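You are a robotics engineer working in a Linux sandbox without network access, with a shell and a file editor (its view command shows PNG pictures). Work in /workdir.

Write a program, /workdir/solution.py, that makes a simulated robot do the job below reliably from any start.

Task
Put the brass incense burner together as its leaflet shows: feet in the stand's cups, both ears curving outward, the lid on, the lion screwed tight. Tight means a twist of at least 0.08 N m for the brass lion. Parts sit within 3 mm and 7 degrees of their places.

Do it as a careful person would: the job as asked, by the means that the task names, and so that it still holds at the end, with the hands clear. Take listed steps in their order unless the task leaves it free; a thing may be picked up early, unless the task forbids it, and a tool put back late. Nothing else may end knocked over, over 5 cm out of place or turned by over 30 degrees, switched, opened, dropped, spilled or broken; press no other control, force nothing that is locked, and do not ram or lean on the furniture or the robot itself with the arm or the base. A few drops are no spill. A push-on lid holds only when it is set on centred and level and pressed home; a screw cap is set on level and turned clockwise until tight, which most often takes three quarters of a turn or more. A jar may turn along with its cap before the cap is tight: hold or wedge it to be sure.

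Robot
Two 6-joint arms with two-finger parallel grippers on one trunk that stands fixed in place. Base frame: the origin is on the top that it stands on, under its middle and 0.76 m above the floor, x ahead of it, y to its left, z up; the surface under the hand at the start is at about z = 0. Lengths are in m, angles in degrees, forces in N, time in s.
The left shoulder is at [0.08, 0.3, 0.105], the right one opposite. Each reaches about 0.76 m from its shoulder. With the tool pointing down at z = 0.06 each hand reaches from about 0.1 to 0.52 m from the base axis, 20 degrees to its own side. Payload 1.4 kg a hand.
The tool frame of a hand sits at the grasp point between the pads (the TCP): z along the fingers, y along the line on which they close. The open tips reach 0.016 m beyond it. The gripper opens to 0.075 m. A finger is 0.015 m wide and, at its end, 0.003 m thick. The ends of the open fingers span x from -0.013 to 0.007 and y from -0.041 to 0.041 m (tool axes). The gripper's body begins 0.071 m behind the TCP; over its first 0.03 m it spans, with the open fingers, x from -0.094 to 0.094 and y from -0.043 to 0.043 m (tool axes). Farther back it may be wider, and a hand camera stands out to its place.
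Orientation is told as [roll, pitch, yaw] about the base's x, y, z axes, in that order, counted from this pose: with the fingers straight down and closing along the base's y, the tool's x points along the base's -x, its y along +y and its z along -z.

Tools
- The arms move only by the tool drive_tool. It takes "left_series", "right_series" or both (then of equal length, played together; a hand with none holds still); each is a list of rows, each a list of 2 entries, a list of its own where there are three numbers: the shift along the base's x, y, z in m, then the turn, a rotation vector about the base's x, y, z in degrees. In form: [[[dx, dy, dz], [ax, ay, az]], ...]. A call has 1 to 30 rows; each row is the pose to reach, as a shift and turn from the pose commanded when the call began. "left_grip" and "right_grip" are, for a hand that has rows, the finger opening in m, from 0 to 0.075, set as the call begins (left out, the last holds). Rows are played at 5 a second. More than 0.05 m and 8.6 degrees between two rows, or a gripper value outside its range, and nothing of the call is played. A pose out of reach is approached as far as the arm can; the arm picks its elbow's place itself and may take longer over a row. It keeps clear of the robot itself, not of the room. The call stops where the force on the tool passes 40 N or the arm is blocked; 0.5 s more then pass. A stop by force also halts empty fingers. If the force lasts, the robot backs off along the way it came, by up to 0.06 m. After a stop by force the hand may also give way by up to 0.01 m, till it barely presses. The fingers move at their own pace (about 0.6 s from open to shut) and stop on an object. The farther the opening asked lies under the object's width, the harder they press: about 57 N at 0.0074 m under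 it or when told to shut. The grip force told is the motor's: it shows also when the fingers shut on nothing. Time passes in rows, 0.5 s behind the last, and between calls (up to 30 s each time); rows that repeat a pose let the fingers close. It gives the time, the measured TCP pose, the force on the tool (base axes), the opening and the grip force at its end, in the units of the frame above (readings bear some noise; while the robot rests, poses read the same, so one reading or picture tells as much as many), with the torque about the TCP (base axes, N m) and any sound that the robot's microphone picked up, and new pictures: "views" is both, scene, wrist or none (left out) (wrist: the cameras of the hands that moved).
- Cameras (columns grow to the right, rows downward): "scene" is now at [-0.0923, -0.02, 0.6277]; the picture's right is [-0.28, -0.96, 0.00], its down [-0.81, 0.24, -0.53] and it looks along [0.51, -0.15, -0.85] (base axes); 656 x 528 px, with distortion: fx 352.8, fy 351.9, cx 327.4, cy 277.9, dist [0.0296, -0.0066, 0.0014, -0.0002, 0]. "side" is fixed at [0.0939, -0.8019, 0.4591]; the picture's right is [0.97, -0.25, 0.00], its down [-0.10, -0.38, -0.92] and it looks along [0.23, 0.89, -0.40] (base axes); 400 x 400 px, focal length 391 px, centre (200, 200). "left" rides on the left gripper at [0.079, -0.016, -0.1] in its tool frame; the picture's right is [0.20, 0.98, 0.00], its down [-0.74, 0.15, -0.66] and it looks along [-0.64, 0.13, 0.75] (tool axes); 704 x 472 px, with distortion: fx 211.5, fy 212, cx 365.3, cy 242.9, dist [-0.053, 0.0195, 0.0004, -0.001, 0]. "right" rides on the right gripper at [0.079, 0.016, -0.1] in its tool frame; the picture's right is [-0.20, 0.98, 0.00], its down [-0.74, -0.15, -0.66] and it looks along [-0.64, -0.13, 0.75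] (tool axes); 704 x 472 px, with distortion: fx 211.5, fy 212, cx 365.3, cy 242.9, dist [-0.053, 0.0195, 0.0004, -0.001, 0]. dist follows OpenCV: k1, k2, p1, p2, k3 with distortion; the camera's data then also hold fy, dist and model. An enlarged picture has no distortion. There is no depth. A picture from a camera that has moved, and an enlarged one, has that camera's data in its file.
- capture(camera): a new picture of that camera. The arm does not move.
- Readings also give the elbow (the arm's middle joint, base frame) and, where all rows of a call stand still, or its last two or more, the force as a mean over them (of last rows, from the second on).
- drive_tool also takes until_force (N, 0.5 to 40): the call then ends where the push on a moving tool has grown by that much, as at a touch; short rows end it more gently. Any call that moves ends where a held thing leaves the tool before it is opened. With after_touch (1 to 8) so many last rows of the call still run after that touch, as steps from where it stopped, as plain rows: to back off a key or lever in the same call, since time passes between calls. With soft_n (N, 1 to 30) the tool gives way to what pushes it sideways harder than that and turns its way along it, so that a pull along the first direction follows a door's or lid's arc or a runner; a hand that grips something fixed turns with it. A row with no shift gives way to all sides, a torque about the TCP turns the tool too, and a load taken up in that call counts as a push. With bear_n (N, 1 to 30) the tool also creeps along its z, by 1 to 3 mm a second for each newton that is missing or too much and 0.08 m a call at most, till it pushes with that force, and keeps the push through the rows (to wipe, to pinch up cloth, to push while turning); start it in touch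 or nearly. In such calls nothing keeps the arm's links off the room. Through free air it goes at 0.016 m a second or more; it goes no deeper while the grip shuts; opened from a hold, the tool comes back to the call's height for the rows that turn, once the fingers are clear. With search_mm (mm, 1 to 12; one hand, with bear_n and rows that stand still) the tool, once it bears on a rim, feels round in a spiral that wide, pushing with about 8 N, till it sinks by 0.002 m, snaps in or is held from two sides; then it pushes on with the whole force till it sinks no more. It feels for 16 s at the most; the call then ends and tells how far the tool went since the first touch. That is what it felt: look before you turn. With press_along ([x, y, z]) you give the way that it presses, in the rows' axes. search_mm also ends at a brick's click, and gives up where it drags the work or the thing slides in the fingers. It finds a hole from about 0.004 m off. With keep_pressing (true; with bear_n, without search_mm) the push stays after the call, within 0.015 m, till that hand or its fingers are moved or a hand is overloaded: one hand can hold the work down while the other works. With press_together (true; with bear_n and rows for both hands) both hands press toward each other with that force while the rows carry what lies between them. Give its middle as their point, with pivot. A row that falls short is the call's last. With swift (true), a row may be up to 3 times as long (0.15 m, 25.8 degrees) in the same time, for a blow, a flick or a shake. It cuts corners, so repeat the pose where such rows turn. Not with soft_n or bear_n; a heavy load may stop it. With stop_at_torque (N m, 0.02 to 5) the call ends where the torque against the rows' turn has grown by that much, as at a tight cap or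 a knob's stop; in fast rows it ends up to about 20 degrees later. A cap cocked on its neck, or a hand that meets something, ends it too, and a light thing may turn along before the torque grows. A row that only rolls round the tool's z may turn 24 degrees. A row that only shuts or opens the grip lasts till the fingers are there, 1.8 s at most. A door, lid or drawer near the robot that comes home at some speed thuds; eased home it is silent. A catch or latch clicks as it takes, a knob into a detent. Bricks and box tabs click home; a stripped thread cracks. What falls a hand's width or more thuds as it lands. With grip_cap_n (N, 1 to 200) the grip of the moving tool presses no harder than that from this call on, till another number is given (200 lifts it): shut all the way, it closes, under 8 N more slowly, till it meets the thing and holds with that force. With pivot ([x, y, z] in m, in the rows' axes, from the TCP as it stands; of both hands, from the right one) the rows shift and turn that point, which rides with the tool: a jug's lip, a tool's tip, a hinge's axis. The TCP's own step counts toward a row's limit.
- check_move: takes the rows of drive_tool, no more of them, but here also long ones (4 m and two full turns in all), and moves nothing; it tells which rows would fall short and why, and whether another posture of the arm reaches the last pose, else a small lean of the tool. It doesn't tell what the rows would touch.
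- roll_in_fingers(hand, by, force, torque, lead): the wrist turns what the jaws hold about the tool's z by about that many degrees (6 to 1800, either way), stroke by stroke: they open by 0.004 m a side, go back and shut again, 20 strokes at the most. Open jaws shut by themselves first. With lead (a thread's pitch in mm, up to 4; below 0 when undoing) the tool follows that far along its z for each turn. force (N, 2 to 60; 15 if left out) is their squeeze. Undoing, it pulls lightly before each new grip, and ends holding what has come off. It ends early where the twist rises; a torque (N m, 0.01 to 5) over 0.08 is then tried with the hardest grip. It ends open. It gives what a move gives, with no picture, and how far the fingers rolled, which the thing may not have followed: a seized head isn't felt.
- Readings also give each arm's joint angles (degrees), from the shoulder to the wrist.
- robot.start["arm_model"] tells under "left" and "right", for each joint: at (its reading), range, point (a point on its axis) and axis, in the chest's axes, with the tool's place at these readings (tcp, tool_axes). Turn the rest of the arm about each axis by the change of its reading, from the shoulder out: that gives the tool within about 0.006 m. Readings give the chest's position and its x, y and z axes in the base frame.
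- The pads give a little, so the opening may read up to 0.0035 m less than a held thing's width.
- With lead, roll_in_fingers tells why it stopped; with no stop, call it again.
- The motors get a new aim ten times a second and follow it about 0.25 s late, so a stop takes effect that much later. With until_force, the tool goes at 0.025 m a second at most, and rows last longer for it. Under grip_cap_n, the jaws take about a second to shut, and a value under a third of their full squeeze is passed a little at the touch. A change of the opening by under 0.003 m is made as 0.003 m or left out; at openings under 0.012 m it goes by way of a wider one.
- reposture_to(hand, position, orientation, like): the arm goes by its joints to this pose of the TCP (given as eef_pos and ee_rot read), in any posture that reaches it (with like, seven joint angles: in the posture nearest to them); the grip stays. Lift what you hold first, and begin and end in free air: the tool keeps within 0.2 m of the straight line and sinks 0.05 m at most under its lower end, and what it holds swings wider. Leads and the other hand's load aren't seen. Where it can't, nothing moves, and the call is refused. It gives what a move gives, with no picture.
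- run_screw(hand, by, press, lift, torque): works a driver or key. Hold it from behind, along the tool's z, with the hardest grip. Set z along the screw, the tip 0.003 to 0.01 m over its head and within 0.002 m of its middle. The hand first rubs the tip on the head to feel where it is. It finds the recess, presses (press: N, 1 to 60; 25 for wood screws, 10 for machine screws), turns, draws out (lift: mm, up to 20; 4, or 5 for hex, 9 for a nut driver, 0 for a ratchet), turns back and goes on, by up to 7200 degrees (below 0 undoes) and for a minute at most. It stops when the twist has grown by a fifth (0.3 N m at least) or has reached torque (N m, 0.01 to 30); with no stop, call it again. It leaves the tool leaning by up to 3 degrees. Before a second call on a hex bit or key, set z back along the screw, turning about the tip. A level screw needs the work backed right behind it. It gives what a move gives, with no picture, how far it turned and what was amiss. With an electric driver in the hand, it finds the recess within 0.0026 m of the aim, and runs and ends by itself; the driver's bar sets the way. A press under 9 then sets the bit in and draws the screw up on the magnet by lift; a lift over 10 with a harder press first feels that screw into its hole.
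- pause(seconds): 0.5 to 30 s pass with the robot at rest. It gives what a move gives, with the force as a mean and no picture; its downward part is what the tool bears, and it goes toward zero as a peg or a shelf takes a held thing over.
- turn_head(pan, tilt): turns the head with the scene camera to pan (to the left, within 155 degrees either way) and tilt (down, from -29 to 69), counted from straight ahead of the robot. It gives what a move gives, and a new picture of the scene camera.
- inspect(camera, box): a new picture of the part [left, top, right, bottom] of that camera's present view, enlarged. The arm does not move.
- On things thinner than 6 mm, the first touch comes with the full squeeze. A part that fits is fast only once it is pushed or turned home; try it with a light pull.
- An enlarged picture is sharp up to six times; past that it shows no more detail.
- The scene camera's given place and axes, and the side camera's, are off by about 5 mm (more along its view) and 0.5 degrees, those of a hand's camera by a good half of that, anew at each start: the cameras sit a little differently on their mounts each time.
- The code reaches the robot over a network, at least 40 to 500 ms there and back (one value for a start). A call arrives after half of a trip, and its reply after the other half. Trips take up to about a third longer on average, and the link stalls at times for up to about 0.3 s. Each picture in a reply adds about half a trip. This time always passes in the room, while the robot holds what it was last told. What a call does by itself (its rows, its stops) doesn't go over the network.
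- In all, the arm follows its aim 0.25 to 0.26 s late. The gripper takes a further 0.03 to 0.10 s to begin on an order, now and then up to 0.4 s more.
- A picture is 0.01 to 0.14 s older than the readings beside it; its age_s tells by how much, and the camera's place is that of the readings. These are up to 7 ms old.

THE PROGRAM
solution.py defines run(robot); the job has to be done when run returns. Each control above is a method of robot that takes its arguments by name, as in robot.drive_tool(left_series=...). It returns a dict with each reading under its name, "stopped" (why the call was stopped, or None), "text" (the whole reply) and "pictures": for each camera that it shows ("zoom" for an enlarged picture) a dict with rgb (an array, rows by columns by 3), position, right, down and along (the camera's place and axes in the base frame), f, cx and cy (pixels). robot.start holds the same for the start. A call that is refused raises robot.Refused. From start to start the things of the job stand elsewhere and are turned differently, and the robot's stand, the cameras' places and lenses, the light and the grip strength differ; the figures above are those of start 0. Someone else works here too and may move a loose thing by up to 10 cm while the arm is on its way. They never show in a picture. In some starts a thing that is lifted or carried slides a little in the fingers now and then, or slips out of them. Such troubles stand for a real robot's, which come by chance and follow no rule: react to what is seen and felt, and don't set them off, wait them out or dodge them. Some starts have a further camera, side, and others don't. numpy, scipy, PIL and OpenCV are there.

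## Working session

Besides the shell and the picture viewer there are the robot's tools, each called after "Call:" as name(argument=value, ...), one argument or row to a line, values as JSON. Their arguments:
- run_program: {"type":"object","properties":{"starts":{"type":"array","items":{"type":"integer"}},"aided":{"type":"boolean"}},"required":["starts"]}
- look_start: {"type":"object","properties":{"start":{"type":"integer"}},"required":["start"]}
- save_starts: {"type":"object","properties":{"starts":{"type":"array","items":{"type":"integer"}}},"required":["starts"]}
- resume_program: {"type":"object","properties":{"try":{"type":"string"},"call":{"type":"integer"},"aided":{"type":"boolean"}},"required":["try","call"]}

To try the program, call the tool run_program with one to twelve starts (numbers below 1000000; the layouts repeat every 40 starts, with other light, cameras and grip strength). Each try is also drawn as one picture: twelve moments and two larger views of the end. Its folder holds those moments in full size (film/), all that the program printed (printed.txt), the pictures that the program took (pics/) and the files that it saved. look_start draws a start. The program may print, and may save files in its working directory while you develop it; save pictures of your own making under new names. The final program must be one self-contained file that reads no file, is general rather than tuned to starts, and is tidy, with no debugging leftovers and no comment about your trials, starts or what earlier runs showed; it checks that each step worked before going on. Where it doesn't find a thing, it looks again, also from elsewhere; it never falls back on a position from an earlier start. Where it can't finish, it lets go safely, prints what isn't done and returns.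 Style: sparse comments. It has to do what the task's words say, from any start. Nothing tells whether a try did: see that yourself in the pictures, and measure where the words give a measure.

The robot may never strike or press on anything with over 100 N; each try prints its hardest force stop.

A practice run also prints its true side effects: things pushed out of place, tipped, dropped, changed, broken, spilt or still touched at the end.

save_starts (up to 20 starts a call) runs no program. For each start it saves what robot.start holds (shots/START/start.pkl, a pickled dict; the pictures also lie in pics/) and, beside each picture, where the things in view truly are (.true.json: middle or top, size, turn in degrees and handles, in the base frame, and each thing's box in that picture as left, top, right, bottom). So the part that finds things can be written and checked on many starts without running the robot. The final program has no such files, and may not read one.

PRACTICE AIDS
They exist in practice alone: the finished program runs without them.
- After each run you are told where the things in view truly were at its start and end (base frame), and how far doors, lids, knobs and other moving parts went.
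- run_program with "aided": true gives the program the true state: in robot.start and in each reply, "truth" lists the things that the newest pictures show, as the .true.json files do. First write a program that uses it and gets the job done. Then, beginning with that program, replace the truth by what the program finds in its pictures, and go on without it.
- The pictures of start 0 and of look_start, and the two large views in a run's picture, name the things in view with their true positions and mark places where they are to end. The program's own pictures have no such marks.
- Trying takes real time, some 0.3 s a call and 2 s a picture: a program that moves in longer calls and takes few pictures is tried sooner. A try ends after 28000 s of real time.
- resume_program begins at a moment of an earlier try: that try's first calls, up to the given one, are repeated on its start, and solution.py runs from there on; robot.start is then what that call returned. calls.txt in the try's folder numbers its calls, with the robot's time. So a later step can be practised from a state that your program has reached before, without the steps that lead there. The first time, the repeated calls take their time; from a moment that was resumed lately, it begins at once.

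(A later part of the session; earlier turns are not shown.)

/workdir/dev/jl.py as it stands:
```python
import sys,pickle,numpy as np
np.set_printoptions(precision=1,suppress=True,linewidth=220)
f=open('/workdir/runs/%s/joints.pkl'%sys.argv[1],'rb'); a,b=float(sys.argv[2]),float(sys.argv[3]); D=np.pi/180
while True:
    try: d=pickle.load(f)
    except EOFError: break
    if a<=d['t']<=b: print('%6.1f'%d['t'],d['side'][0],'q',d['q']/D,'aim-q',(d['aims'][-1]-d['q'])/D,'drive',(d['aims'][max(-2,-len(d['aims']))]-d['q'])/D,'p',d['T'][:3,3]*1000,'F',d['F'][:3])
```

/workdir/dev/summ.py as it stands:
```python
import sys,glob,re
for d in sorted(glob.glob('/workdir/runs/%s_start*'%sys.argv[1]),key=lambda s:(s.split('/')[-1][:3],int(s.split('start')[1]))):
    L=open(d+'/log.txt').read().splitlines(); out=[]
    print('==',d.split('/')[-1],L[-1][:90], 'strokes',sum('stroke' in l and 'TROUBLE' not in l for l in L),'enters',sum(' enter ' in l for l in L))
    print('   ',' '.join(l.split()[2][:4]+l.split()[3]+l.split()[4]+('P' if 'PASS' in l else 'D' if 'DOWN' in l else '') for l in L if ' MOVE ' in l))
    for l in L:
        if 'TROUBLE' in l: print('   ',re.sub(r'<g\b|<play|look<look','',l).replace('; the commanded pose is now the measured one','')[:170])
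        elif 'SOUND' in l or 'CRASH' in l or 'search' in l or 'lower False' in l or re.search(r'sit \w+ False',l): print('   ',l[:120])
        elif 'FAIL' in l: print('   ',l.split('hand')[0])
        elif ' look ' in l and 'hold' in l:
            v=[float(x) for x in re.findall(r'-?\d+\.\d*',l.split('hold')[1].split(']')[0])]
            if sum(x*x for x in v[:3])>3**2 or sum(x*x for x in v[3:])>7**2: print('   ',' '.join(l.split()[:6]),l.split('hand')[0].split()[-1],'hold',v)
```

Call:
run_program(
  starts=[44,56,57,58,59,60,61,62,63,64],
  aided=true,
)

```text
start 44: the program ran to its end; ended at 1237 s after 570 calls; force stops 0; side effects: none; picture: runs/038_start44/film.png
truly, at the start (base frame, m): burner stand middle [0.332, -0.035, 0.017], turned -45.0 degrees; burner bowl middle [0.392, -0.237, 0.052], turned -21.0 degrees; burner lid middle [0.246, 0.066, 0.025], turned 166.0 degrees; burner ear middle [0.206, -0.061, 0.012], turned -33.0 degrees; burner ear middle [0.565, -0.147, 0.053], turned 38.0 degrees; brass lion middle [0.383, 0.055, 0.01], turned 94.0 degrees; wooden ear block middle [0.532, -0.129, 0.014], turned -52.0 degrees; burner leaflet middle [0.522, 0.112, 0.133], turned -45.0 degrees; sweets box leaflet middle [0.637, 0.326, 0.133], turned 135.0 degrees; dining chair middle [0.526, -0.313, -0.342], turned -132.0 degrees
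truly, at the end (base frame, m): burner stand middle [0.332, -0.035, 0.017], turned -45.0 degrees; burner bowl middle [0.333, -0.035, 0.078], turned 74.0 degrees; burner lid middle [0.332, -0.034, 0.148], turned 32.0 degrees; burner ear middle [0.313, -0.105, 0.128], turned -106.0 degrees; burner ear middle [0.352, 0.035, 0.128], turned 74.0 degrees; brass lion middle [0.33, -0.033, 0.189], turned 47.0 degrees; fish sauce bottle cap middle [-0.12, -0.163, 0.264], turned 155.0 degrees; fish sauce bottle middle [-0.12, -0.163, 0.134], turned 155.0 degrees
The burner is assembled.

start 56: the program ran to its end; ended at 1196 s after 522 calls; force stops 0; side effects: none; picture: runs/038_start56/film.png
truly, at the start (base frame, m): burner stand middle [0.332, 0.035, 0.017], turned -45.0 degrees; burner bowl middle [0.34, -0.181, 0.052], turned -38.0 degrees; burner lid middle [0.308, 0.181, 0.025], turned -42.0 degrees; burner ear middle [0.225, -0.011, 0.012], turned -17.0 degrees; burner ear middle [0.514, -0.103, 0.053], turned 65.0 degrees; brass lion middle [0.18, 0.058, 0.01], turned 100.0 degrees; burner leaflet middle [0.523, 0.184, 0.133], turned -45.0 degrees; wooden ear block middle [0.476, -0.102, 0.014], turned -25.0 degrees; sweets box leaflet middle [0.637, 0.397, 0.133], turned 135.0 degrees; dining chair middle [0.526, -0.242, -0.342], turned -132.0 degrees
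truly, at the end (base frame, m): burner stand middle [0.332, 0.035, 0.017], turned -45.0 degrees; burner bowl middle [0.333, 0.035, 0.078], turned 74.0 degrees; burner lid middle [0.333, 0.036, 0.148], turned -151.0 degrees; burner ear middle [0.313, -0.034, 0.128], turned -106.0 degrees; burner ear middle [0.353, 0.105, 0.128], turned 74.0 degrees; brass lion middle [0.331, 0.036, 0.189], turned 93.0 degrees
Trying again: the bowl is not where it was expected
The burner is assembled.

start 57: the program ran to its end; ended at 1057 s after 539 calls; force stops 0; side effects: none; picture: runs/038_start57/film.png
truly, at the start (base frame, m): burner stand middle [0.332, 0.035, 0.017], turned -45.0 degrees; burner bowl middle [0.312, -0.179, 0.052], turned -64.0 degrees; burner lid middle [0.23, 0.147, 0.025], turned 93.0 degrees; burner ear middle [0.508, -0.021, 0.053], turned 39.0 degrees; burner ear middle [0.552, -0.075, 0.053], turned 39.0 degrees; brass lion middle [0.187, 0.03, 0.01], turned 100.0 degrees; burner leaflet middle [0.525, 0.186, 0.133], turned -46.0 degrees; wooden ear block middle [0.518, -0.057, 0.014], turned -51.0 degrees; sweets box leaflet middle [0.637, 0.397, 0.133], turned 135.0 degrees; dining chair middle [0.526, -0.242, -0.342], turned -132.0 degrees
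truly, at the end (base frame, m): burner stand middle [0.332, 0.035, 0.017], turned -45.0 degrees; burner bowl middle [0.332, 0.035, 0.078], turned 75.0 degrees; burner lid middle [0.332, 0.036, 0.148], turned -39.0 degrees; burner ear middle [0.313, -0.035, 0.128], turned -105.0 degrees; burner ear middle [0.351, 0.105, 0.128], turned 75.0 degrees; brass lion middle [0.331, 0.036, 0.189], turned 91.0 degrees
The burner is assembled.

start 58: the program ran to its end; ended at 1025 s after 523 calls; force stops 0; side effects: none; picture: runs/038_start58/film.png
truly, at the start (base frame, m): burner stand middle [0.332, -0.035, 0.017], turned -45.0 degrees; burner bowl middle [0.439, -0.228, 0.052], turned -49.0 degrees; burner lid middle [0.297, 0.116, 0.025], turned -58.0 degrees; burner ear middle [0.253, 0.043, 0.02], turned 119.0 degrees; burner ear middle [0.522, -0.14, 0.053], turned 40.0 degrees; brass lion middle [0.134, -0.07, 0.01], turned -106.0 degrees; wooden ear block middle [0.488, -0.123, 0.014], turned -50.0 degrees; burner leaflet middle [0.522, 0.112, 0.133], turned -45.0 degrees; sweets box leaflet middle [0.637, 0.326, 0.133], turned 135.0 degrees; lotus seed dish middle [0.612, 0.562, 0.023], turned 145.0 degrees; dining chair middle [0.526, -0.313, -0.342], turned -132.0 degrees
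truly, at the end (base frame, m): burner stand middle [0.332, -0.035, 0.017], turned -45.0 degrees; burner bowl middle [0.332, -0.036, 0.078], turned 75.0 degrees; burner lid middle [0.331, -0.036, 0.148], turned -175.0 degrees; burner ear middle [0.312, -0.106, 0.128], turned -105.0 degrees; burner ear middle [0.351, 0.034, 0.128], turned 75.0 degrees; brass lion middle [0.33, -0.035, 0.189], turned 53.0 degrees; fish sauce bottle cap middle [-0.12, -0.163, 0.264], turned 155.0 degrees; fish sauce bottle middle [-0.12, -0.163, 0.134], turned 155.0 degrees
Trying again: the bowl is not where it was expected
The burner is assembled.

start 59: the program ran to its end; ended at 1315 s after 649 calls; force stops 0; side effects: none; picture: runs/038_start59/film.png
truly, at the start (base frame, m): burner stand middle [0.332, 0.035, 0.017], turned -45.0 degrees; burner bowl middle [0.414, -0.16, 0.052], turned -33.0 degrees; burner lid middle [0.292, 0.176, 0.025], turned -29.0 degrees; burner ear middle [0.224, 0.137, 0.012], turned -80.0 degrees; burner ear middle [0.544, -0.076, 0.053], turned 26.0 degrees; brass lion middle [0.184, -0.036, 0.01], turned -67.0 degrees; burner leaflet middle [0.522, 0.183, 0.133], turned -45.0 degrees; wooden ear block middle [0.516, -0.051, 0.014], turned -64.0 degrees; sweets box leaflet middle [0.637, 0.397, 0.133], turned 135.0 degrees; dining chair middle [0.526, -0.242, -0.342], turned -132.0 degrees
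truly, at the end (base frame, m): burner stand middle [0.332, 0.035, 0.017], turned -45.0 degrees; burner bowl middle [0.333, 0.036, 0.078], turned 75.0 degrees; burner lid middle [0.332, 0.036, 0.148], turned -150.0 degrees; burner ear middle [0.313, -0.034, 0.128], turned -105.0 degrees; burner ear middle [0.352, 0.106, 0.128], turned 75.0 degrees; brass lion middle [0.331, 0.038, 0.189], turned 51.0 degrees
Trying again: stopped in row 8 (left hand): the held thing left the tool; the commanded pose is now the measured one
Trying again: stopped in row 14 (left hand): the held thing left the tool; the commanded pose is now the measured one
Trying again: a pose is out of reach
The burner is assembled.

start 60: the program ran to its end; ended at 1117 s after 604 calls; force stops 0; side effects: none; picture: runs/038_start60/film.png
truly, at the start (base frame, m): burner stand middle [0.332, -0.035, 0.017], turned -45.0 degrees; burner bowl middle [0.342, -0.258, 0.052], turned -35.0 degrees; burner lid middle [0.296, 0.126, 0.025], turned -54.0 degrees; burner ear middle [0.207, 0.102, 0.012], turned -11.0 degrees; burner ear middle [0.389, 0.042, 0.012], turned 51.0 degrees; brass lion middle [0.185, -0.098, 0.01], turned -135.0 degrees; wooden ear block middle [0.499, -0.103, 0.014], turned -45.0 degrees; burner leaflet middle [0.522, 0.112, 0.133], turned -45.0 degrees; sweets box leaflet middle [0.637, 0.326, 0.133], turned 135.0 degrees; dining chair middle [0.526, -0.313, -0.342], turned -132.0 degrees
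truly, at the end (base frame, m): burner stand middle [0.332, -0.035, 0.017], turned -45.0 degrees; burner bowl middle [0.333, -0.035, 0.078], turned 74.0 degrees; burner lid middle [0.332, -0.035, 0.148], turned -160.0 degrees; burner ear middle [0.353, 0.034, 0.128], turned 74.0 degrees; burner ear middle [0.312, -0.105, 0.128], turned -106.0 degrees; brass lion middle [0.33, -0.034, 0.189], turned 45.0 degrees; fish sauce bottle cap middle [-0.12, -0.163, 0.264], turned 155.0 degrees; fish sauce bottle middle [-0.12, -0.163, 0.134], turned 155.0 degrees
The burner is assembled.

start 61: the program ran to its end; ended at 978 s after 504 calls; force stops 0; side effects: none; picture: runs/038_start61/film.png
truly, at the start (base frame, m): burner stand middle [0.297, 0.071, 0.017], turned -45.0 degrees; burner bowl middle [0.357, -0.134, 0.052], turned -39.0 degrees; burner lid middle [0.244, 0.225, 0.025], turned -35.0 degrees; burner ear middle [0.18, 0.14, 0.012], turned -83.0 degrees; burner ear middle [0.528, -0.042, 0.053], turned 46.0 degrees; brass lion middle [0.15, 0.021, 0.01], turned -176.0 degrees; burner leaflet middle [0.487, 0.218, 0.133], turned -45.0 degrees; wooden ear block middle [0.492, -0.029, 0.014], turned -44.0 degrees; sweets box leaflet middle [0.602, 0.432, 0.133], turned 135.0 degrees; dining chair middle [0.491, -0.207, -0.342], turned -132.0 degrees
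truly, at the end (base frame, m): burner stand middle [0.297, 0.071, 0.017], turned -45.0 degrees; burner bowl middle [0.297, 0.071, 0.078], turned 74.0 degrees; burner lid middle [0.297, 0.072, 0.148], turned 177.0 degrees; burner ear middle [0.278, 0.002, 0.128], turned -106.0 degrees; burner ear middle [0.317, 0.141, 0.128], turned 74.0 degrees; brass lion middle [0.298, 0.07, 0.189], turned -178.0 degrees; burner leaflet middle [0.487, 0.218, 0.133], turned -45.0 degrees
Trying again: the bowl is not where it was expected
The burner is assembled.

start 62: the program ran to its end; ended at 1131 s after 600 calls; force stops 0; side effects: none; picture: runs/038_start62/film.png
truly, at the start (base frame, m): burner stand middle [0.332, -0.035, 0.017], turned -45.0 degrees; burner bowl middle [0.301, -0.239, 0.052], turned -49.0 degrees; burner lid middle [0.228, 0.027, 0.025], turned -130.0 degrees; burner ear middle [0.434, 0.001, 0.02], turned 63.0 degrees; burner ear middle [0.517, -0.142, 0.053], turned 20.0 degrees; brass lion middle [0.12, -0.034, 0.01], turned -119.0 degrees; wooden ear block middle [0.491, -0.114, 0.014], turned -70.0 degrees; burner leaflet middle [0.522, 0.112, 0.133], turned -45.0 degrees; sweets box leaflet middle [0.637, 0.326, 0.133], turned 135.0 degrees; dining chair middle [0.526, -0.313, -0.342], turned -132.0 degrees
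truly, at the end (base frame, m): burner stand middle [0.332, -0.035, 0.017], turned -45.0 degrees; burner bowl middle [0.332, -0.036, 0.078], turned 74.0 degrees; burner lid middle [0.331, -0.035, 0.148], turned 124.0 degrees; burner ear middle [0.313, -0.105, 0.128], turned -106.0 degrees; burner ear middle [0.352, 0.034, 0.128], turned 74.0 degrees; brass lion middle [0.329, -0.035, 0.189], turned 93.0 degrees; fish sauce bottle cap middle [-0.12, -0.163, 0.264], turned 155.0 degrees; fish sauce bottle middle [-0.12, -0.163, 0.134], turned 155.0 degrees
Trying again: stopped in row 9 (right hand): the held thing left the tool; the commanded pose is now the measured one
Trying again: stopped in row 8 (right hand): the held thing left the tool; the commanded pose is now the measured one
The burner is assembled.

start 63: the program ran to its end; ended at 1006 s after 486 calls; force stops 0; side effects: none; picture: runs/038_start63/film.png
truly, at the start (base frame, m): burner stand middle [0.216, 0.079, 0.017], turned 140.0 degrees; burner bowl middle [0.382, -0.088, 0.052], turned -42.0 degrees; burner lid middle [0.262, 0.221, 0.025], turned -85.0 degrees; burner ear middle [0.47, 0.033, 0.053], turned 34.0 degrees; burner ear middle [0.509, -0.025, 0.053], turned 34.0 degrees; brass lion middle [0.289, 0.003, 0.023], turned -35.0 degrees; burner leaflet middle [0.487, 0.218, 0.133], turned -45.0 degrees; wooden ear block middle [0.477, -0.004, 0.014], turned -56.0 degrees; sweets box leaflet middle [0.602, 0.432, 0.133], turned 135.0 degrees; dining chair middle [0.491, -0.207, -0.342], turned -132.0 degrees
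truly, at the end (base frame, m): burner stand middle [0.216, 0.079, 0.017], turned 140.0 degrees; burner bowl middle [0.216, 0.08, 0.078], turned -100.0 degrees; burner lid middle [0.217, 0.08, 0.148], turned -143.0 degrees; burner ear middle [0.204, 0.008, 0.128], turned -100.0 degrees; burner ear middle [0.229, 0.151, 0.128], turned 80.0 degrees; brass lion middle [0.218, 0.082, 0.189], turned -48.0 degrees; burner leaflet middle [0.487, 0.218, 0.133], turned -45.0 degrees
Trying again: the fingers missed the lion
The burner is assembled.

start 64: the program ran to its end; ended at 1079 s after 608 calls; force stops 0; side effects: none; picture: runs/038_start64/film.png
truly, at the start (base frame, m): burner stand middle [0.199, 0.052, 0.017], turned -139.0 degrees; burner bowl middle [0.38, -0.153, 0.052], turned -76.0 degrees; burner lid middle [0.273, 0.199, 0.025], turned -60.0 degrees; burner ear middle [0.457, 0.023, 0.053], turned 32.0 degrees; burner ear middle [0.33, 0.039, 0.012], turned 112.0 degrees; brass lion middle [0.111, -0.077, 0.01], turned -117.0 degrees; burner leaflet middle [0.522, 0.183, 0.133], turned -45.0 degrees; wooden ear block middle [0.463, -0.015, 0.014], turned -58.0 degrees; sweets box leaflet middle [0.637, 0.397, 0.133], turned 135.0 degrees; dining chair middle [0.526, -0.242, -0.342], turned -132.0 degrees
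truly, at the end (base frame, m): burner stand middle [0.199, 0.052, 0.017], turned -139.0 degrees; burner bowl middle [0.199, 0.052, 0.078], turned 101.0 degrees; burner lid middle [0.199, 0.051, 0.148], turned -141.0 degrees; burner ear middle [0.186, 0.123, 0.128], turned 101.0 degrees; burner ear middle [0.213, -0.019, 0.128], turned -79.0 degrees; brass lion middle [0.2, 0.051, 0.189], turned -111.0 degrees
Trying again: the bowl is not where it was expected
The burner is assembled.
```

```bash
cd /workdir/dev && python3 summ.py 038
```

```text
== 038_start44 1235 END calls 570 cpu 137 [] strokes 15 enters 1
    lion5.5rD bowl0.1r ear7.1rP ear0.3l ear0.1r lid0.0r lion2.5l
    654 look 52 l ok x2 lion:0.47/0.46 hold [-2.4, 0.8, 2.8, -2.8, -0.0, -5.8]
== 038_start56 1193 END calls 522 cpu 149 [] strokes 16 enters 1
    bowl0.2r bowl0.3l ear9.7rP ear1.0l ear0.3r lid0.1r lion3.2r
      90 TROUBLE the bowl is not where it was expected @ <approach<pick<advance
      90  look 5 r FAIL x2 bowl:0.04/0.06 
    165 look 8 l ok x1 bowl:0.57/0.61 hold [2.9, 0.4, 1.6, -0.2, -0.2, -0.3]
    427 look 28 r ok x1 ear:0.82/0.84 hold [1.2, -1.6, -2.3, 1.3, 0.7, -0.4]
    546 look 38 r ok x1 lid:0.54/0.79 hold [5.3, 0.7, 1.5, -0.5, -0.5, 0.6]
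== 038_start57 1056 END calls 539 cpu 134 [] strokes 16 enters 1
    bowl0.6r ear0.0r ear9.4rP ear4.6lP ear0.1r lid0.0r lion5.0r
    466 look 40 r ok x1 lid:0.51/0.81 hold [3.3, -0.1, 0.0, 0.4, -0.1, -0.2]
== 038_start58 1024 END calls 523 cpu 137 [] strokes 15 enters 1
    bowl0.2r bowl0.2r ear8.0rP ear0.2l ear0.1r lid0.0r lion1.4r
      86 TROUBLE the bowl is not where it was expected @ <approach<pick<advance
      86  look 6 r FAIL x2 bowl:0.02/0.02 
     290   lower False [-1.5 -0.8 21.8 -0.4 -0.4 -0.3]
     302   lower False [-0.6 -0.5 21.9 -0.2 -0.5 -0.2]
    375 look 32 r ok x1 ear:0.65/0.85 hold [-3.9, -0.7, -0.4, 0.1, -0.6, -0.3]
== 038_start59 1314 END calls 649 cpu 158 [] strokes 15 enters 1
    bowl0.1r ear5.6lP ear0.0r ear10.8lP ear6.1rP ear1.2l lid0.1r lion1.3l lion12.0lD lion1.2r
     210 TROUBLE stopped in row 8 (left hand): the held thing left the tool @ play<follow<travel
     338 TROUBLE stopped in row 14 (left hand): the held thing left the tool @ play<follow<slide<pick
    554 look 44 r ok x1 lid:0.52/0.73 hold [4.2, 0.8, 0.9, -0.3, -0.4, 0.2]
     692 TROUBLE a pose is out of reach @ slide<align<seat
== 038_start60 1116 END calls 604 cpu 128 [] strokes 15 enters 1
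    ear12.5rD bowl0.2r ear2.9r ear5.9lP ear0.3r lid0.0r lion0.3l
     275   lower False [-0.4  2.3 19.3  0.5  0.3  0.1]
     288   lower False [ 0.2  2.7 21.4  0.9 -0.2 -0.3]
     472   lower False [ 0.7  0.7 15.5  0.2 -0.3 -0. ]
== 038_start61  977 END calls 504 cpu 158 [] strokes 15 enters 1
    bowl0.2r bowl0.4l ear0.0r ear6.8lP ear1.1r lid0.0r lion5.3r
      79 TROUBLE the bowl is not where it was expected @ <approach<pick<advance
      79  look 5 r FAIL x2 bowl:0.06/0.03 
    225 look 17 r ok x1 ear:0.72/0.86 hold [3.0, -1.7, -1.2, 1.1, 0.6, -0.9]
== 038_start62 1130 END calls 600 cpu 132 [] strokes 14 enters 1
    ear9.6rD bowl0.6l ear0.0r ear3.3r ear9.0rD ear2.6r ear5.2r lid0.0r lion1.2r
    183 look 13 l ok x2 bowl:0.53/0.53 hold [4.8, 0.5, 2.8, 5.2, 0.0, 4.3]
     205   lower False [ 0.9 -1.2  6.1 -0.1 -0.2  0.1]
    273 look 23 r ok x1 ear:0.39/0.89 hold [6.3, -0.8, 3.9, 0.2, 0.3, -1.0]
    359 look 33 r ok x1 ear:0.62/0.78 hold [1.2, -0.2, -4.3, 0.2, 6.5, 0.2]
     364 TROUBLE stopped in row 9 (right hand): the held thing left the tool @ play<follow<travel
     455 TROUBLE stopped in row 8 (right hand): the held thing left the tool @ play<follow<travel
== 038_start63 1004 END calls 486 cpu 124 [] strokes 15 enters 1
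    bowl0.2l ear1.1l ear0.1r lid1.0l lion9.0r lion7.7l
     460 TROUBLE the fingers missed the lion @ grasp<pick<advance
== 038_start64 1078 END calls 608 cpu 163 [] strokes 15 enters 1
    bowl0.9r bowl1.8r ear0.0r ear9.3lP ear0.1r lid0.0r lion4.6r
      83 TROUBLE the bowl is not where it was expected @ <approach<pick<advance
      83  look 6 r FAIL x2 bowl:0.05/0.04 
     178   lower False [ 1.6  2.9 10.4  0.3 -0.2 -0.2]
     199   lower False [ 0.7  1.6  6.9  0.3 -0.1 -0. ]
     219   lower False [ 1.3  2.5  8.3  0.3 -0.3 -0.3]
    306 look 34 r ok x1 ear:0.65/0.77 hold [-2.2, -1.6, 3.6, 0.6, -3.8, -1.4]
```

```bash
cd /workdir/dev && python3 jl.py 038_start58 278 312; echo; python3 jl.py 038_start64 165 200 | tail -22; echo; awk '$1>=420 && $1<=530' /workdir/runs/038_start63/log.txt | cut -c1-210
```

```text
 280.4 l q [ 48.4  29.7  57.6  65.4  52.7 -46. ] aim-q [-0.1 -1.3  0.2 -0.7 -0.5  0. ] drive [-0.4 -2.2  1.3 -1.6 -1.3 -0.5] p [ 314.7 -101.   191.3] F [-0.8  1.2 -2.1]
 282.1 l q [ 48.5  29.6  57.6  65.3  52.7 -45.5] aim-q [-0.1 -1.4  0.2 -0.6 -0.2 -0.1] drive [-0.1 -2.4  0.2 -0.6  0.6  0.4] p [ 313.6 -101.7  192.2] F [ 1.4 -1.5 -0.4]
 283.8 l q [ 48.6  28.7  57.5  65.4  53.  -45.6] aim-q [-0.1 -0.7  0.3 -0.8 -0.1  0. ] drive [-0.1 -1.7  0.3 -0.8  0.7  0. ] p [ 312.8 -100.6  199.1] F [ 3.1 -2.7  1.9]
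 285.5 l q [ 48.7  28.7  58.3  65.   53.3 -45.6] aim-q [-0.  -0.4 -0.6 -0.3 -0.2 -0. ] drive [-0.   0.6 -0.6 -0.3  0.7 -0. ] p [ 313.1 -100.1  195.5] F [-0.3  0.4 -1.3]
 287.2 l q [ 48.7  28.6  58.8  64.7  53.3 -45.6] aim-q [ 0.  -0.7 -0.3 -0.4 -0.3 -0.4] drive [ 0.  -0.7 -0.3 -0.4 -0.3 -0.9] p [313.2 -99.9 193.6] F [ 4.3 -3.5  1.7]
 290.1 l q [ 48.3  28.7  58.7  64.8  52.4 -46.2] aim-q [-0.  -0.2  0.1 -0.7 -0.3 -0.1] drive [-0.4  0.9 -0.9  0.3 -1.2 -0.6] p [313.6 -99.8 194.1] F [ 0.6 -0.7  0.6]
 293.5 l q [ 48.5  28.6  58.9  64.6  52.8 -46.1] aim-q [-0.1 -0.6 -0.  -0.5 -0.2 -0.2] drive [-0.1 -0.6 -0.  -0.5  0.7 -0.2] p [313.6 -99.7 193.9] F [ 0.6 -0.4 -0.1]
 295.2 l q [ 48.4  28.7  58.8  64.7  53.  -46.2] aim-q [ 0.1 -0.8  0.3 -0.8 -0.2 -0. ] drive [ 0.1 -0.8  0.3 -0.8  0.7 -0. ] p [314.4 -99.3 193.4] F [ 1.   0.2 -0.8]
 296.9 l q [ 48.5  28.6  58.8  64.5  53.1 -45.7] aim-q [ 0.  -0.7  0.  -0.6 -0.3 -0.3] drive [ 0.  -0.7 -1.1 -0.6 -0.3  0.3] p [314.3 -99.5 193.6] F [ 0.7 -1.3 -0.5]
 298.6 l q [ 48.5  28.6  58.9  64.4  53.1 -45.7] aim-q [ 0.  -0.7  0.1 -0.6 -0.2 -0.3] drive [ 0.  -0.7  0.1 -0.6 -0.2 -0.8] p [314.4 -99.8 193.8] F [ 3.  -2.8  0.9]
 301.5 l q [ 48.3  28.9  58.3  65.   52.7 -46.2] aim-q [-0.  -0.4  0.7 -1.1 -0.5 -0.1] drive [-0.4  0.7 -0.4 -0.2 -1.4 -0.6] p [314.8 -99.4 194.2] F [-0.1 -0.4 -0.4]
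 305.1 l q [ 48.3  28.9  59.7  63.8  52.5 -46.1] aim-q [-0.1 -0.5 -0.7 -0.  -0.2 -0.1] drive [-0.5  0.6  0.5 -1.  -1.1  0.4] p [ 314.9 -100.2  188. ] F [ 2.3 -2.3  0.3]
 307.0 l q [ 48.2  28.9  61.3  62.7  52.4 -46.2] aim-q [-0.1 -0.7 -0.8 -0.  -0.2 -0. ] drive [-0.4 -1.6  0.3 -1.   0.1  0.5] p [ 315.3 -100.   181.3] F [ 2.8 -2.8  0.3]
 308.7 l q [ 48.2  28.5  62.5  61.8  52.5 -46.2] aim-q [-0.  -0.7 -0.7 -0.1 -0.3  0. ] drive [-0.4 -1.8  0.4 -1.1  0.5  0.5] p [315.6 -99.6 178.3] F [-1.6  1.4 -2.7]
 310.4 l q [ 48.2  28.5  63.1  61.3  52.4 -46.2] aim-q [-0.  -0.9  0.  -0.7 -0.2 -0. ] drive [-0.4 -2.   1.1 -1.7 -1.1  0.5] p [315.2 -99.8 176. ] F [ 2.9 -2.8  0.4]

 166.2 r q [ 65.2  14.4  81.7  65.4  64.8 -62.3] aim-q [ 0.1 -1.6 -1.1 -1.  -1.3  0. ] drive [ 0.1 -1.6 -1.1 -1.  -2.1 -0.6] p [192.7  71.3 159.1] F [ 0.9  1.6 -5.6]
 167.8 r q [ 65.1  14.3  81.8  65.3  64.6 -62. ] aim-q [ 0.  -1.6 -1.1 -0.9 -1.2 -0.1] drive [ 0.  -1.6 -1.1 -0.9 -2.1  0.5] p [192.1  71.4 159.4] F [ 1.3  1.  -5.2]
 169.4 r q [ 65.1  14.3  81.8  65.3  64.5 -62. ] aim-q [-0.  -1.6 -1.1 -1.  -1.2  0. ] drive [-0.  -1.6 -1.1 -1.  -1.2  0.6] p [192.2  71.4 159.4] F [ 0.5  0.4 -5.2]
 171.3 r q [ 65.1  14.4  81.7  65.4  64.5 -62. ] aim-q [-0.  -1.6 -1.1 -1.  -1.1 -0.1] drive [-0.  -1.6 -1.1 -1.  -0.2 -0.1] p [192.3  71.4 159.5] F [ 0.   0.3 -3.6]
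 172.9 r q [ 65.2  14.3  81.8  66.   64.5 -62.7] aim-q [-0.1 -1.6 -1.2 -1.4 -1.2  0. ] drive [-0.1 -1.6 -1.2 -0.5 -1.2 -0.6] p [191.   69.4 158.7] F [-0.4 -1.6 -7. ]
 174.5 r q [ 65.2  14.3  81.7  65.4  64.6 -62.5] aim-q [-0.1 -1.6 -1.  -1.1 -1.1  0.1] drive [-0.1 -1.6 -1.  -1.9 -0.2  0.7] p [191.7  71.8 159.7] F [ 1.   1.8 -4.1]
 176.1 r q [ 65.1  14.4  81.7  65.4  64.7 -62. ] aim-q [ 0.2 -1.6 -1.1 -1.1 -0.9  0. ] drive [ 0.2 -1.6 -1.1 -1.1  0.   0.7] p [192.7  71.1 159.5] F [ 0.8  0.2 -5.5]
 178.5 r q [ 65.   14.3  82.5  64.3  64.5 -62.4] aim-q [-0.1 -1.9 -0.3 -1.3 -1.1 -0. ] drive [-0.6 -2.9  0.5 -2.1 -2.  -0.7] p [193.5  73.1 156.7] F [ 1.8  2.9 -3. ]
 180.9 r q [ 65.   14.1  82.5  65.2  64.6 -62.7] aim-q [ 0.  -1.5 -1.5 -1.1 -1.2  0.1] drive [ 0.1 -2.6 -2.3 -0.2 -2.1 -0.5] p [192.5  69.6 157.5] F [ 0.3  0.  -6.5]
 182.5 r q [ 64.9  14.1  82.5  65.1  64.4 -62.7] aim-q [ 0.1 -1.6 -1.5 -1.1 -1.1  0.1] drive [ 0.1 -1.6 -2.4 -1.1 -2.1  0.1] p [192.7  69.7 157.7] F [-0.2  1.2 -5.9]
 184.1 r q [ 64.9  14.   82.5  65.1  64.1 -63. ] aim-q [-0.1 -1.7 -1.3 -1.1 -1.1 -0. ] drive [-0.1 -2.8 -1.3 -1.1 -2.1 -0.7] p [191.9  70.2 158. ] F [ 0.9  2.1 -4.2]
 185.7 r q [ 65.   14.   82.4  65.2  64.1 -63. ] aim-q [-0.1 -1.8 -1.2 -1.2 -1.1 -0.2] drive [-0.1 -2.9 -1.2 -1.2 -1.1 -0.8] p [191.2  70.5 158.3] F [ 1.7  0.7 -5. ]
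 187.2 r q [ 65.2  14.   82.5  65.1  64.3 -62.3] aim-q [-0.2 -1.6 -1.6 -1.  -1.  -0.4] drive [-0.2 -1.6 -2.6 -1.  -0.   0.3] p [190.4  70.1 158. ] F [ 1.1  0.8 -4.8]
 189.3 r q [ 65.1  13.6  82.5  65.1  64.3 -63. ] aim-q [ 0.1 -1.4 -1.4 -1.2 -1.  -0.3] drive [ 0.1 -2.6 -1.4 -1.2 -1.  -0.9] p [191.2  70.  161.1] F [ 1.6  1.9 -4.2]
 190.8 r q [ 65.1  13.6  82.4  65.1  64.3 -63. ] aim-q [ 0.  -1.3 -1.4 -1.1 -1.1 -0.3] drive [ 0.  -0.3 -1.4 -1.1 -1.1 -0.3] p [191.3  70.  160.8] F [ 0.2 -0.6 -5.9]
 192.4 r q [ 65.1  13.6  82.5  65.   64.3 -62.9] aim-q [-0.  -1.2 -1.5 -1.  -1.1 -0.3] drive [-0.  -0.  -1.5 -1.  -1.1 -0.3] p [191.4  70.  160.9] F [-0.5 -1.5 -5.5]
 194.0 r q [ 65.   13.5  82.6  65.   64.3 -63. ] aim-q [ 0.1 -1.1 -1.5 -1.1 -1.  -0.1] drive [ 0.1  0.1 -1.5 -1.1 -1.  -0.1] p [191.9  69.7 160.7] F [-0.6  0.1 -4.7]
 196.8 r q [ 65.   14.   83.7  63.8  64.4 -62.7] aim-q [-0.1 -1.2 -1.8 -0.8 -1.2 -0.1] drive [-0.5  0.  -0.8 -1.6 -0.2  0.6] p [192.3  70.8 152.8] F [-1.7 -2.2 -6.8]
 198.6 r q [ 65.   13.9  83.9  63.4  64.2 -62.6] aim-q [-0.  -1.2 -0.9 -1.3 -1.  -0.2] drive [-0.6 -2.   0.1 -2.1 -2.   0.5] p [192.6  71.7 152.9] F [-0.6 -0.3 -4.9]

 421  look 35 l ok x1 bowl:0.62/0.51 stand:0.56/0.46 ear:0.86/0.92 ear:0.89/0.84 lid:0.65/0.56 hand [ 0.7  0.2 -0.1  0.  -0.   0.1] subj [-0.1 -0.   0.2  0. ] hold [ 0.2  0.  -0.1  0.   0.5  0.1] 0.6s
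 421   lower True [ 0.7 -0.4 -0.2 -0.2  0.3 -0. ]
 429  look 36 l ok x1 lid:0.66/0.79 stand:0.58/0.44 bowl:0.62/0.38 ear:0.92/0.61 ear:0.88/0.84 hand [-0.1 -0.1 -0.  -0.2  0.1  0. ] subj [ 0.   0.2 -0.   0. ] 0.5s
 429   sit lid True [ 0.2  0.4  0.  -0.2 -0.1 -0. ]
 436 overview 0.4s stand [218.4  80.3  17.2] d[  0.  -0. -10.] bowl [217.8  80.2  78.6] d[  0.   0. -10.] lid [218.7  79.7 149.2] d[  0.  -0. -10.] block [480.2  -1.5  13.8] d[  0.   0. -10.] ear [230.6 151.4 1
 436 checkpoint 05 call 227
 436 MOVE lion 9.0 r w41 z32 t28>28 1s
 449  look 37 r ok x1 lion:0.71/0.71 hand [ 3.5  1.1 -1.7  0.  -0.9 -0.3] subj [0.2 0.1 0.1 1.5] 0.2s
 453  look 38 r ok x1 lion:0.68/0.72 hand [ 0.1 -0.5 -0.3 -0.1 -0.2 -0.1] subj [ 0.   0.  -0.   0.1] 0.2s
 460    shut right 35.5 21.9
 460 TROUBLE the fingers missed the lion @ grasp<g<pick<advance<g
 460 withdraw
 481 overview 0.5s stand [218.4  80.3  17.2] d[  0.  -0. -10.] bowl [217.8  80.2  78.6] d[  0.   0. -10.] lid [218.7  79.7 149.2] d[  0.  -0. -10.] block [480.2  -1.5  13.8] d[  0.   0. -10.] ear [230.6 151.4 1
 481 checkpoint 06 call 248
 481 MOVE lion 7.7 l w23 z11 t-36>-35 1s
 490  look 39 l ok x1 lion:0.63/0.70 hand [ 2.6 -0.2 -0.2 -0.6 -1.  -0.1] subj [-0.1 -0.2  0.  -0.5] 0.1s
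 494  look 40 l ok x1 lion:0.64/0.68 hand [ 0.8  0.5  0.6 -0.2 -0.6 -0.2] subj [ 0.  -0.  -0.1 -0.5] 0.2s
 507    shut left 22.9 21.3
 507   grasp lion gap 22.9 of 23.0
 511  look 41 l ok x1 lion:0.69/0.60 hand [-0.4 -0.6 -0.2 -0.1 -0.   0. ] subj [-2.6  0.8 30.9  0.6] hold [ 0.   0.4  1.2 -0.  -0.9 -1. ] 0.2s
 511 seat left
```

```bash
cd /workdir/dev && ls && wc -l src/*.py && cat mk.sh mkd.sh
```

```text
P.pkl
a.py
b.py
ba.py
c.py
cells.py
ck.py
cks
ds.py
ds_006_start18.pkl
ds_006_start2.pkl
ds_006_start23.pkl
e1.py
e2.py
e3.py
e4.py
e5.py
e6.py
e7.py
e8.py
ed.py
em.py
exp
fg.py
hs.pkl
ims.pkl
jl.py
kin.py
lib.py
m0.png
m1.png
m2.png
m3.png
m4.png
mk.sh
mkd.sh
mke.sh
mont.py
o1.txt
o2.txt
pm.py
src
src_bak1
src_bak2
src_v1
summ.py
t1.py
t10.py
t11.py
t12.py
t2.py
t20.py
t21.py
t22.py
t23.py
t24.py
t25.py
t26.py
t27.py
t3.py
t30.py
t31.py
t32.py
t33.py
t34.py
t35.py
t36.py
t37.py
t4.py
t40.py
t41.py
t42.py
t43.py
t44.py
t45.py
t5.py
t50.py
t51.py
t52.py
t53.py
t54.py
t55.py
t6.py
t7.py
t8.py
t9.py
t_kin.py
util.py
v1.png
v2.png
    81 src/00_math.py
    75 src/10_kin.py
   108 src/20_mesh.py
    98 src/25_parts.py
   250 src/30_vision.py
    35 src/35_pictures.py
   120 src/37_search.py
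   102 src/40_arm.py
   181 src/45_hand.py
   328 src/50_table.py
   176 src/55_paths.py
   114 src/60_plan.py
   265 src/65_steps.py
   181 src/70_handle.py
   155 src/80_screw.py
   124 src/89_job.py
  2393 total
#!/bin/bash
cd /workdir/dev; cat "$@" > ../solution.py
#!/bin/bash
cd /workdir/dev; cat src/[0-8]*.py exp/dbg.py exp/full.py > ../solution.py
for a in "$@"; do echo "$a" >> ../solution.py; done
python3 -c "import ast;ast.parse(open('/workdir/solution.py').read())" && echo built
```

```bash
cd /workdir/dev && cat src/70_handle.py
```

```text
# ---------------------------------------------------------------- taking and setting down

# How deep each part goes into its seat, its weight, the grip on it, and the height of the end that goes in first.
DEPTH = {"bowl": 0.008, "ear": 0.017, "lid": 0.007, "lion": 0.0045}
WEIGHT = {"bowl": 4.0, "ear": 0.7, "lid": 0.8, "lion": 0.7}
SQUEEZE = {"bowl": 40, "ear": 200, "lid": 25, "lion": 25}
TIP = {"bowl": 0, "ear": -0.017, "lid": 0, "lion": 0}


def rocked(T, angle):
    """Poses that rock a part about its own x and y."""
    turns = np.arange(9) * np.pi / 4 if angle else [0]
    return [T @ pose(axes=rot(angle * np.array([np.sin(t), np.sin(2 * t), 0]))) for t in turns]


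class Hands(Planner):
    """Takes parts up, passes them on and sets them down."""

    def beside(self, part):
        """A part, and what is near enough to be measured with it."""
        if part.carrier or part is self.stand:
            return [part, *(p for p in self.burner() if p is not part)]
        in_block = self.loose(part) and self.block.sure and np.linalg.norm(self.block.middle - part.middle) < 0.07
        return [part, self.block] if in_block else [part]

    def approach(self, arm, part, grip, lift=0.5):
        """Brings the open fingers to just short of a grip, by sight."""
        self.travel(arm, arm.joints_for(backed(part.T @ grip.hand, APPROACH, lift)), grip.opening)
        self.look(arm, self.beside(part), [part] if part.carrier else None)
        self.slide(arm, backed(part.T @ grip.hand, 0.025, lift))
        self.look(arm, self.beside(part), [part] if part.carrier else None)

    def grasp(self, arm, part, grip, squeeze=None):
        arm.settle(self.slide(arm, part.T @ grip.hand, 0.004), PAD, 1.2 * MM, 4)
        if np.linalg.norm(apply(arm.true(arm.q), PAD) - apply(part.T @ grip.hand, PAD)) > 6 * MM:
            raise Trouble(f"the fingers do not get to the {part.kind}")
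        arm.set_grip(0, grip_cap_n=squeeze or SQUEEZE[part.kind])
        if not -0.005 < arm.gap - grip.width < 0.004:
            raise Trouble(f"the fingers missed the {part.kind}")
        part.unseat()
        part.astray = False
        arm.held, arm.hold, arm.grip = part, inv(grip.hand), grip
        arm.weight, arm.weight_at = WEIGHT[part.kind], apply(arm.hold, part.shape.middle)

    def release(self, arm):
        arm.expect()
        arm.held, arm.weight = None, 0
        arm.play([arm.q + arm.lead(arm.q)] * 2)
        arm.set_grip(arm.opening)
        self.back_off(arm)

    def carry(self, arm, poses):
        """Leads the load through some poses."""
        path = [arm.joints_for(T @ inv(arm.hold)) for T in poses]
        if (arm.chain.room(np.array(path)) < -DEG).any():
            raise Trouble("a pose is out of reach")
        arm.follow(path, learn=False)

    def draw_out(self, arm, ear, in_block):
        """Works an ear up out of its socket in small steps, and rocks it if the block comes along."""
        upright = pose(ear.T[:3, 3], rot(EZ * yaw_of(ear.T)))
        for rock in (0, 2.5 * DEG, 5 * DEG):
            for height in np.arange(0, 0.022, 0.003):
                tenon = shifted(upright, (height - 0.01) * EZ)
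                self.carry(arm, [T @ pose(0.01 * EZ) for T in rocked(tenon, rock)])
            if not in_block:
                return
            with contextlib.suppress(Trouble):
                return self.look(arm, [self.block], grip=doubt(1.5, 1.5, 3, 3))
            self.slide(arm, upright @ inv(arm.hold), 0.003, learn=False)
        self.release(arm)
        raise Trouble("the ear sticks in the block")

    def pick(self, arm, part, grip):
        self.approach(arm, part, grip)
        if part.carrier and part.sit():
            return self.back_off(arm)
        in_block = self.block in self.beside(part)
        self.grasp(arm, part, grip)
        if part.kind == "ear" and part.T[2, 2] > 0.9:
            self.draw_out(arm, part, in_block)
        self.slide(arm, shifted(part.T @ grip.hand, (0.02 if part.T[2, 2] > 0.9 and part.kind == "ear" else HOVER) * EZ),
                   0.004, learn=False)
        self.look(arm, [], grip=doubt(1.5, 1.5, 3, 3))

    def stand_up(self, arm, grip, hanging):
        """Lifts the toppled bowl in so light a grip that it swings upright."""
        self.approach(arm, self.bowl, grip)
        self.grasp(arm, self.bowl, grip, 12)
        self.slide(arm, hanging, 0.004, learn=False)
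        arm.set_grip(0, grip_cap_n=SQUEEZE["bowl"])
        arm.hold = max((pivoted(np.eye(4), angle * DEG) @ arm.hold for angle in range(0, 360, 3)),
                       key=lambda hold: (hanging @ hold)[2, 2])
        arm.weight_at = apply(arm.hold, self.bowl.shape.middle)
        self.look(arm, [], grip=doubt(2, 2, 6, 6))

    def shove(self, part, arm, hand, push):
        grip = Grip(inv(part.T) @ hand, 0, 0.002, 0)
        self.approach(arm, part, grip)
        start = shifted(hand, (part.T @ grip.hand - hand)[:3, 3] * [1, 1, 0])
        arm.settle(self.slide(arm, start, 0.004), FINGERTIP, 1.5 * MM, 3)
        self.slide(arm, shifted(start, push), 0.004, learn=False)
        part.T, part.sure, part.astray, part.last_place = None, False, True, part.middle + push
        self.back_off(arm)

    def hand_over(self, giver, place, grip):
        part, taker = giver.held, self.other(giver)
        self.travel(giver, giver.joints_for(place @ inv(giver.hold)))
        self.look(giver, [])
        self.approach(taker, part, grip, 0)
        self.grasp(taker, part, grip)
        self.release(giver)
        self.park(giver)
        self.look(taker, [], grip=doubt(1.5, 1.5, 3, 3))

    def put_down(self, arm, place):
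        part = arm.held
        self.travel(arm, arm.joints_for(shifted(place, HOVER * EZ) @ inv(arm.hold)))
        for height in (0.012, 0.004):
            if arm.misses < 3:
                self.look(arm, [])
            self.slide(arm, shifted(place, height * EZ) @ inv(arm.hold), 0.004)
        self.slide(arm, shifted(place, -0.003 * EZ) @ inv(arm.hold), 0.002, learn=False)
        self.release(arm)
        part.T, part.sure = place, False
        part.detours += 1

    def watch(self, arm, carrier):
        """Measures the load against its carrier."""
        self.look(arm, self.beside(carrier), [arm.held, carrier])

    def sunk(self, arm):
        """Tells whether an arm's load has gone down into a seat."""
        miss = self.nearest_seat(arm.held, arm.true(arm.q) @ arm.hold)[1]
        return np.hypot(*miss[:2]) < 3 * MM and abs(miss[2]) < 2.2 * MM and np.linalg.norm(miss[3:5]) < 8 * DEG

    def align(self, arm, carrier, seat, height):
        """Holds the load this high over its seat, by sight."""
        part, tip = arm.held, TIP[arm.held.kind] * EZ
        for _ in range(5):
            self.watch(arm, carrier)
            goal = shifted(carrier.T @ seat, height * EZ)
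            miss, turn = apply(goal, tip) - apply(part.T, tip), np.linalg.norm(offset(goal, part.T)[3:])
            if np.hypot(*miss[:2]) < 0.8 * MM and abs(miss[2]) < 2 * MM and turn < 1.5 * DEG or self.sunk(arm):
                return
            if np.linalg.norm(miss) > 3 * MM:
                self.slide(arm, goal @ inv(arm.hold))
            arm.settle(arm.joints_for(goal @ inv(arm.hold)), apply(arm.hold, tip), 0.6 * MM, 4)

    def lower(self, arm, carrier, seat):
        """Lowers the load into its seat, and rocks it where it sticks on the way. Tells whether it went in."""
        part, depth, goal = arm.held, DEPTH[arm.held.kind], carrier.T @ seat
        for height in (*np.arange(depth, 0, -0.004), 0, -0.002, -0.004):
            path = self.line(arm, shifted(goal, height * EZ) @ inv(arm.hold), 0.002)
            left = offset(arm.true(arm.q) @ arm.hold, goal)[2]
            if not path or depth > height and left > max(depth - 2 * MM, height + 6 * MM):
                break
            arm.follow(path, learn=False)
        for rock in (2 * DEG, 4 * DEG, 0):
            self.watch(arm, carrier)
            left = offset(part.T, carrier.T @ seat)[2]
            if left < 1.5 * MM or part is not self.lion and left > depth - 2.5 * MM or not rock:
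                return left < 1.5 * MM
            self.carry(arm, rocked(shifted(carrier.T @ seat, -0.004 * EZ), rock))

    def seat(self, arm, seat):
        part, carrier = arm.held, self.carrier_of(arm.held)
        self.travel(arm, arm.joints_for(shifted(carrier.T @ seat, HOVER * EZ) @ inv(arm.hold)))
        for _ in range(5):
            self.align(arm, carrier, seat, DEPTH[part.kind] + 0.005)
            if self.lower(arm, carrier, seat):
                break
        else:
            raise Trouble(f"the {part.kind} does not go into its place")
        part.carrier, part.seat = carrier, seat
        self.release(arm)
        self.look(arm, self.beside(part), [part, carrier])
        if not part.sit():
            raise Trouble(f"the {part.kind} did not stay in its place")
```

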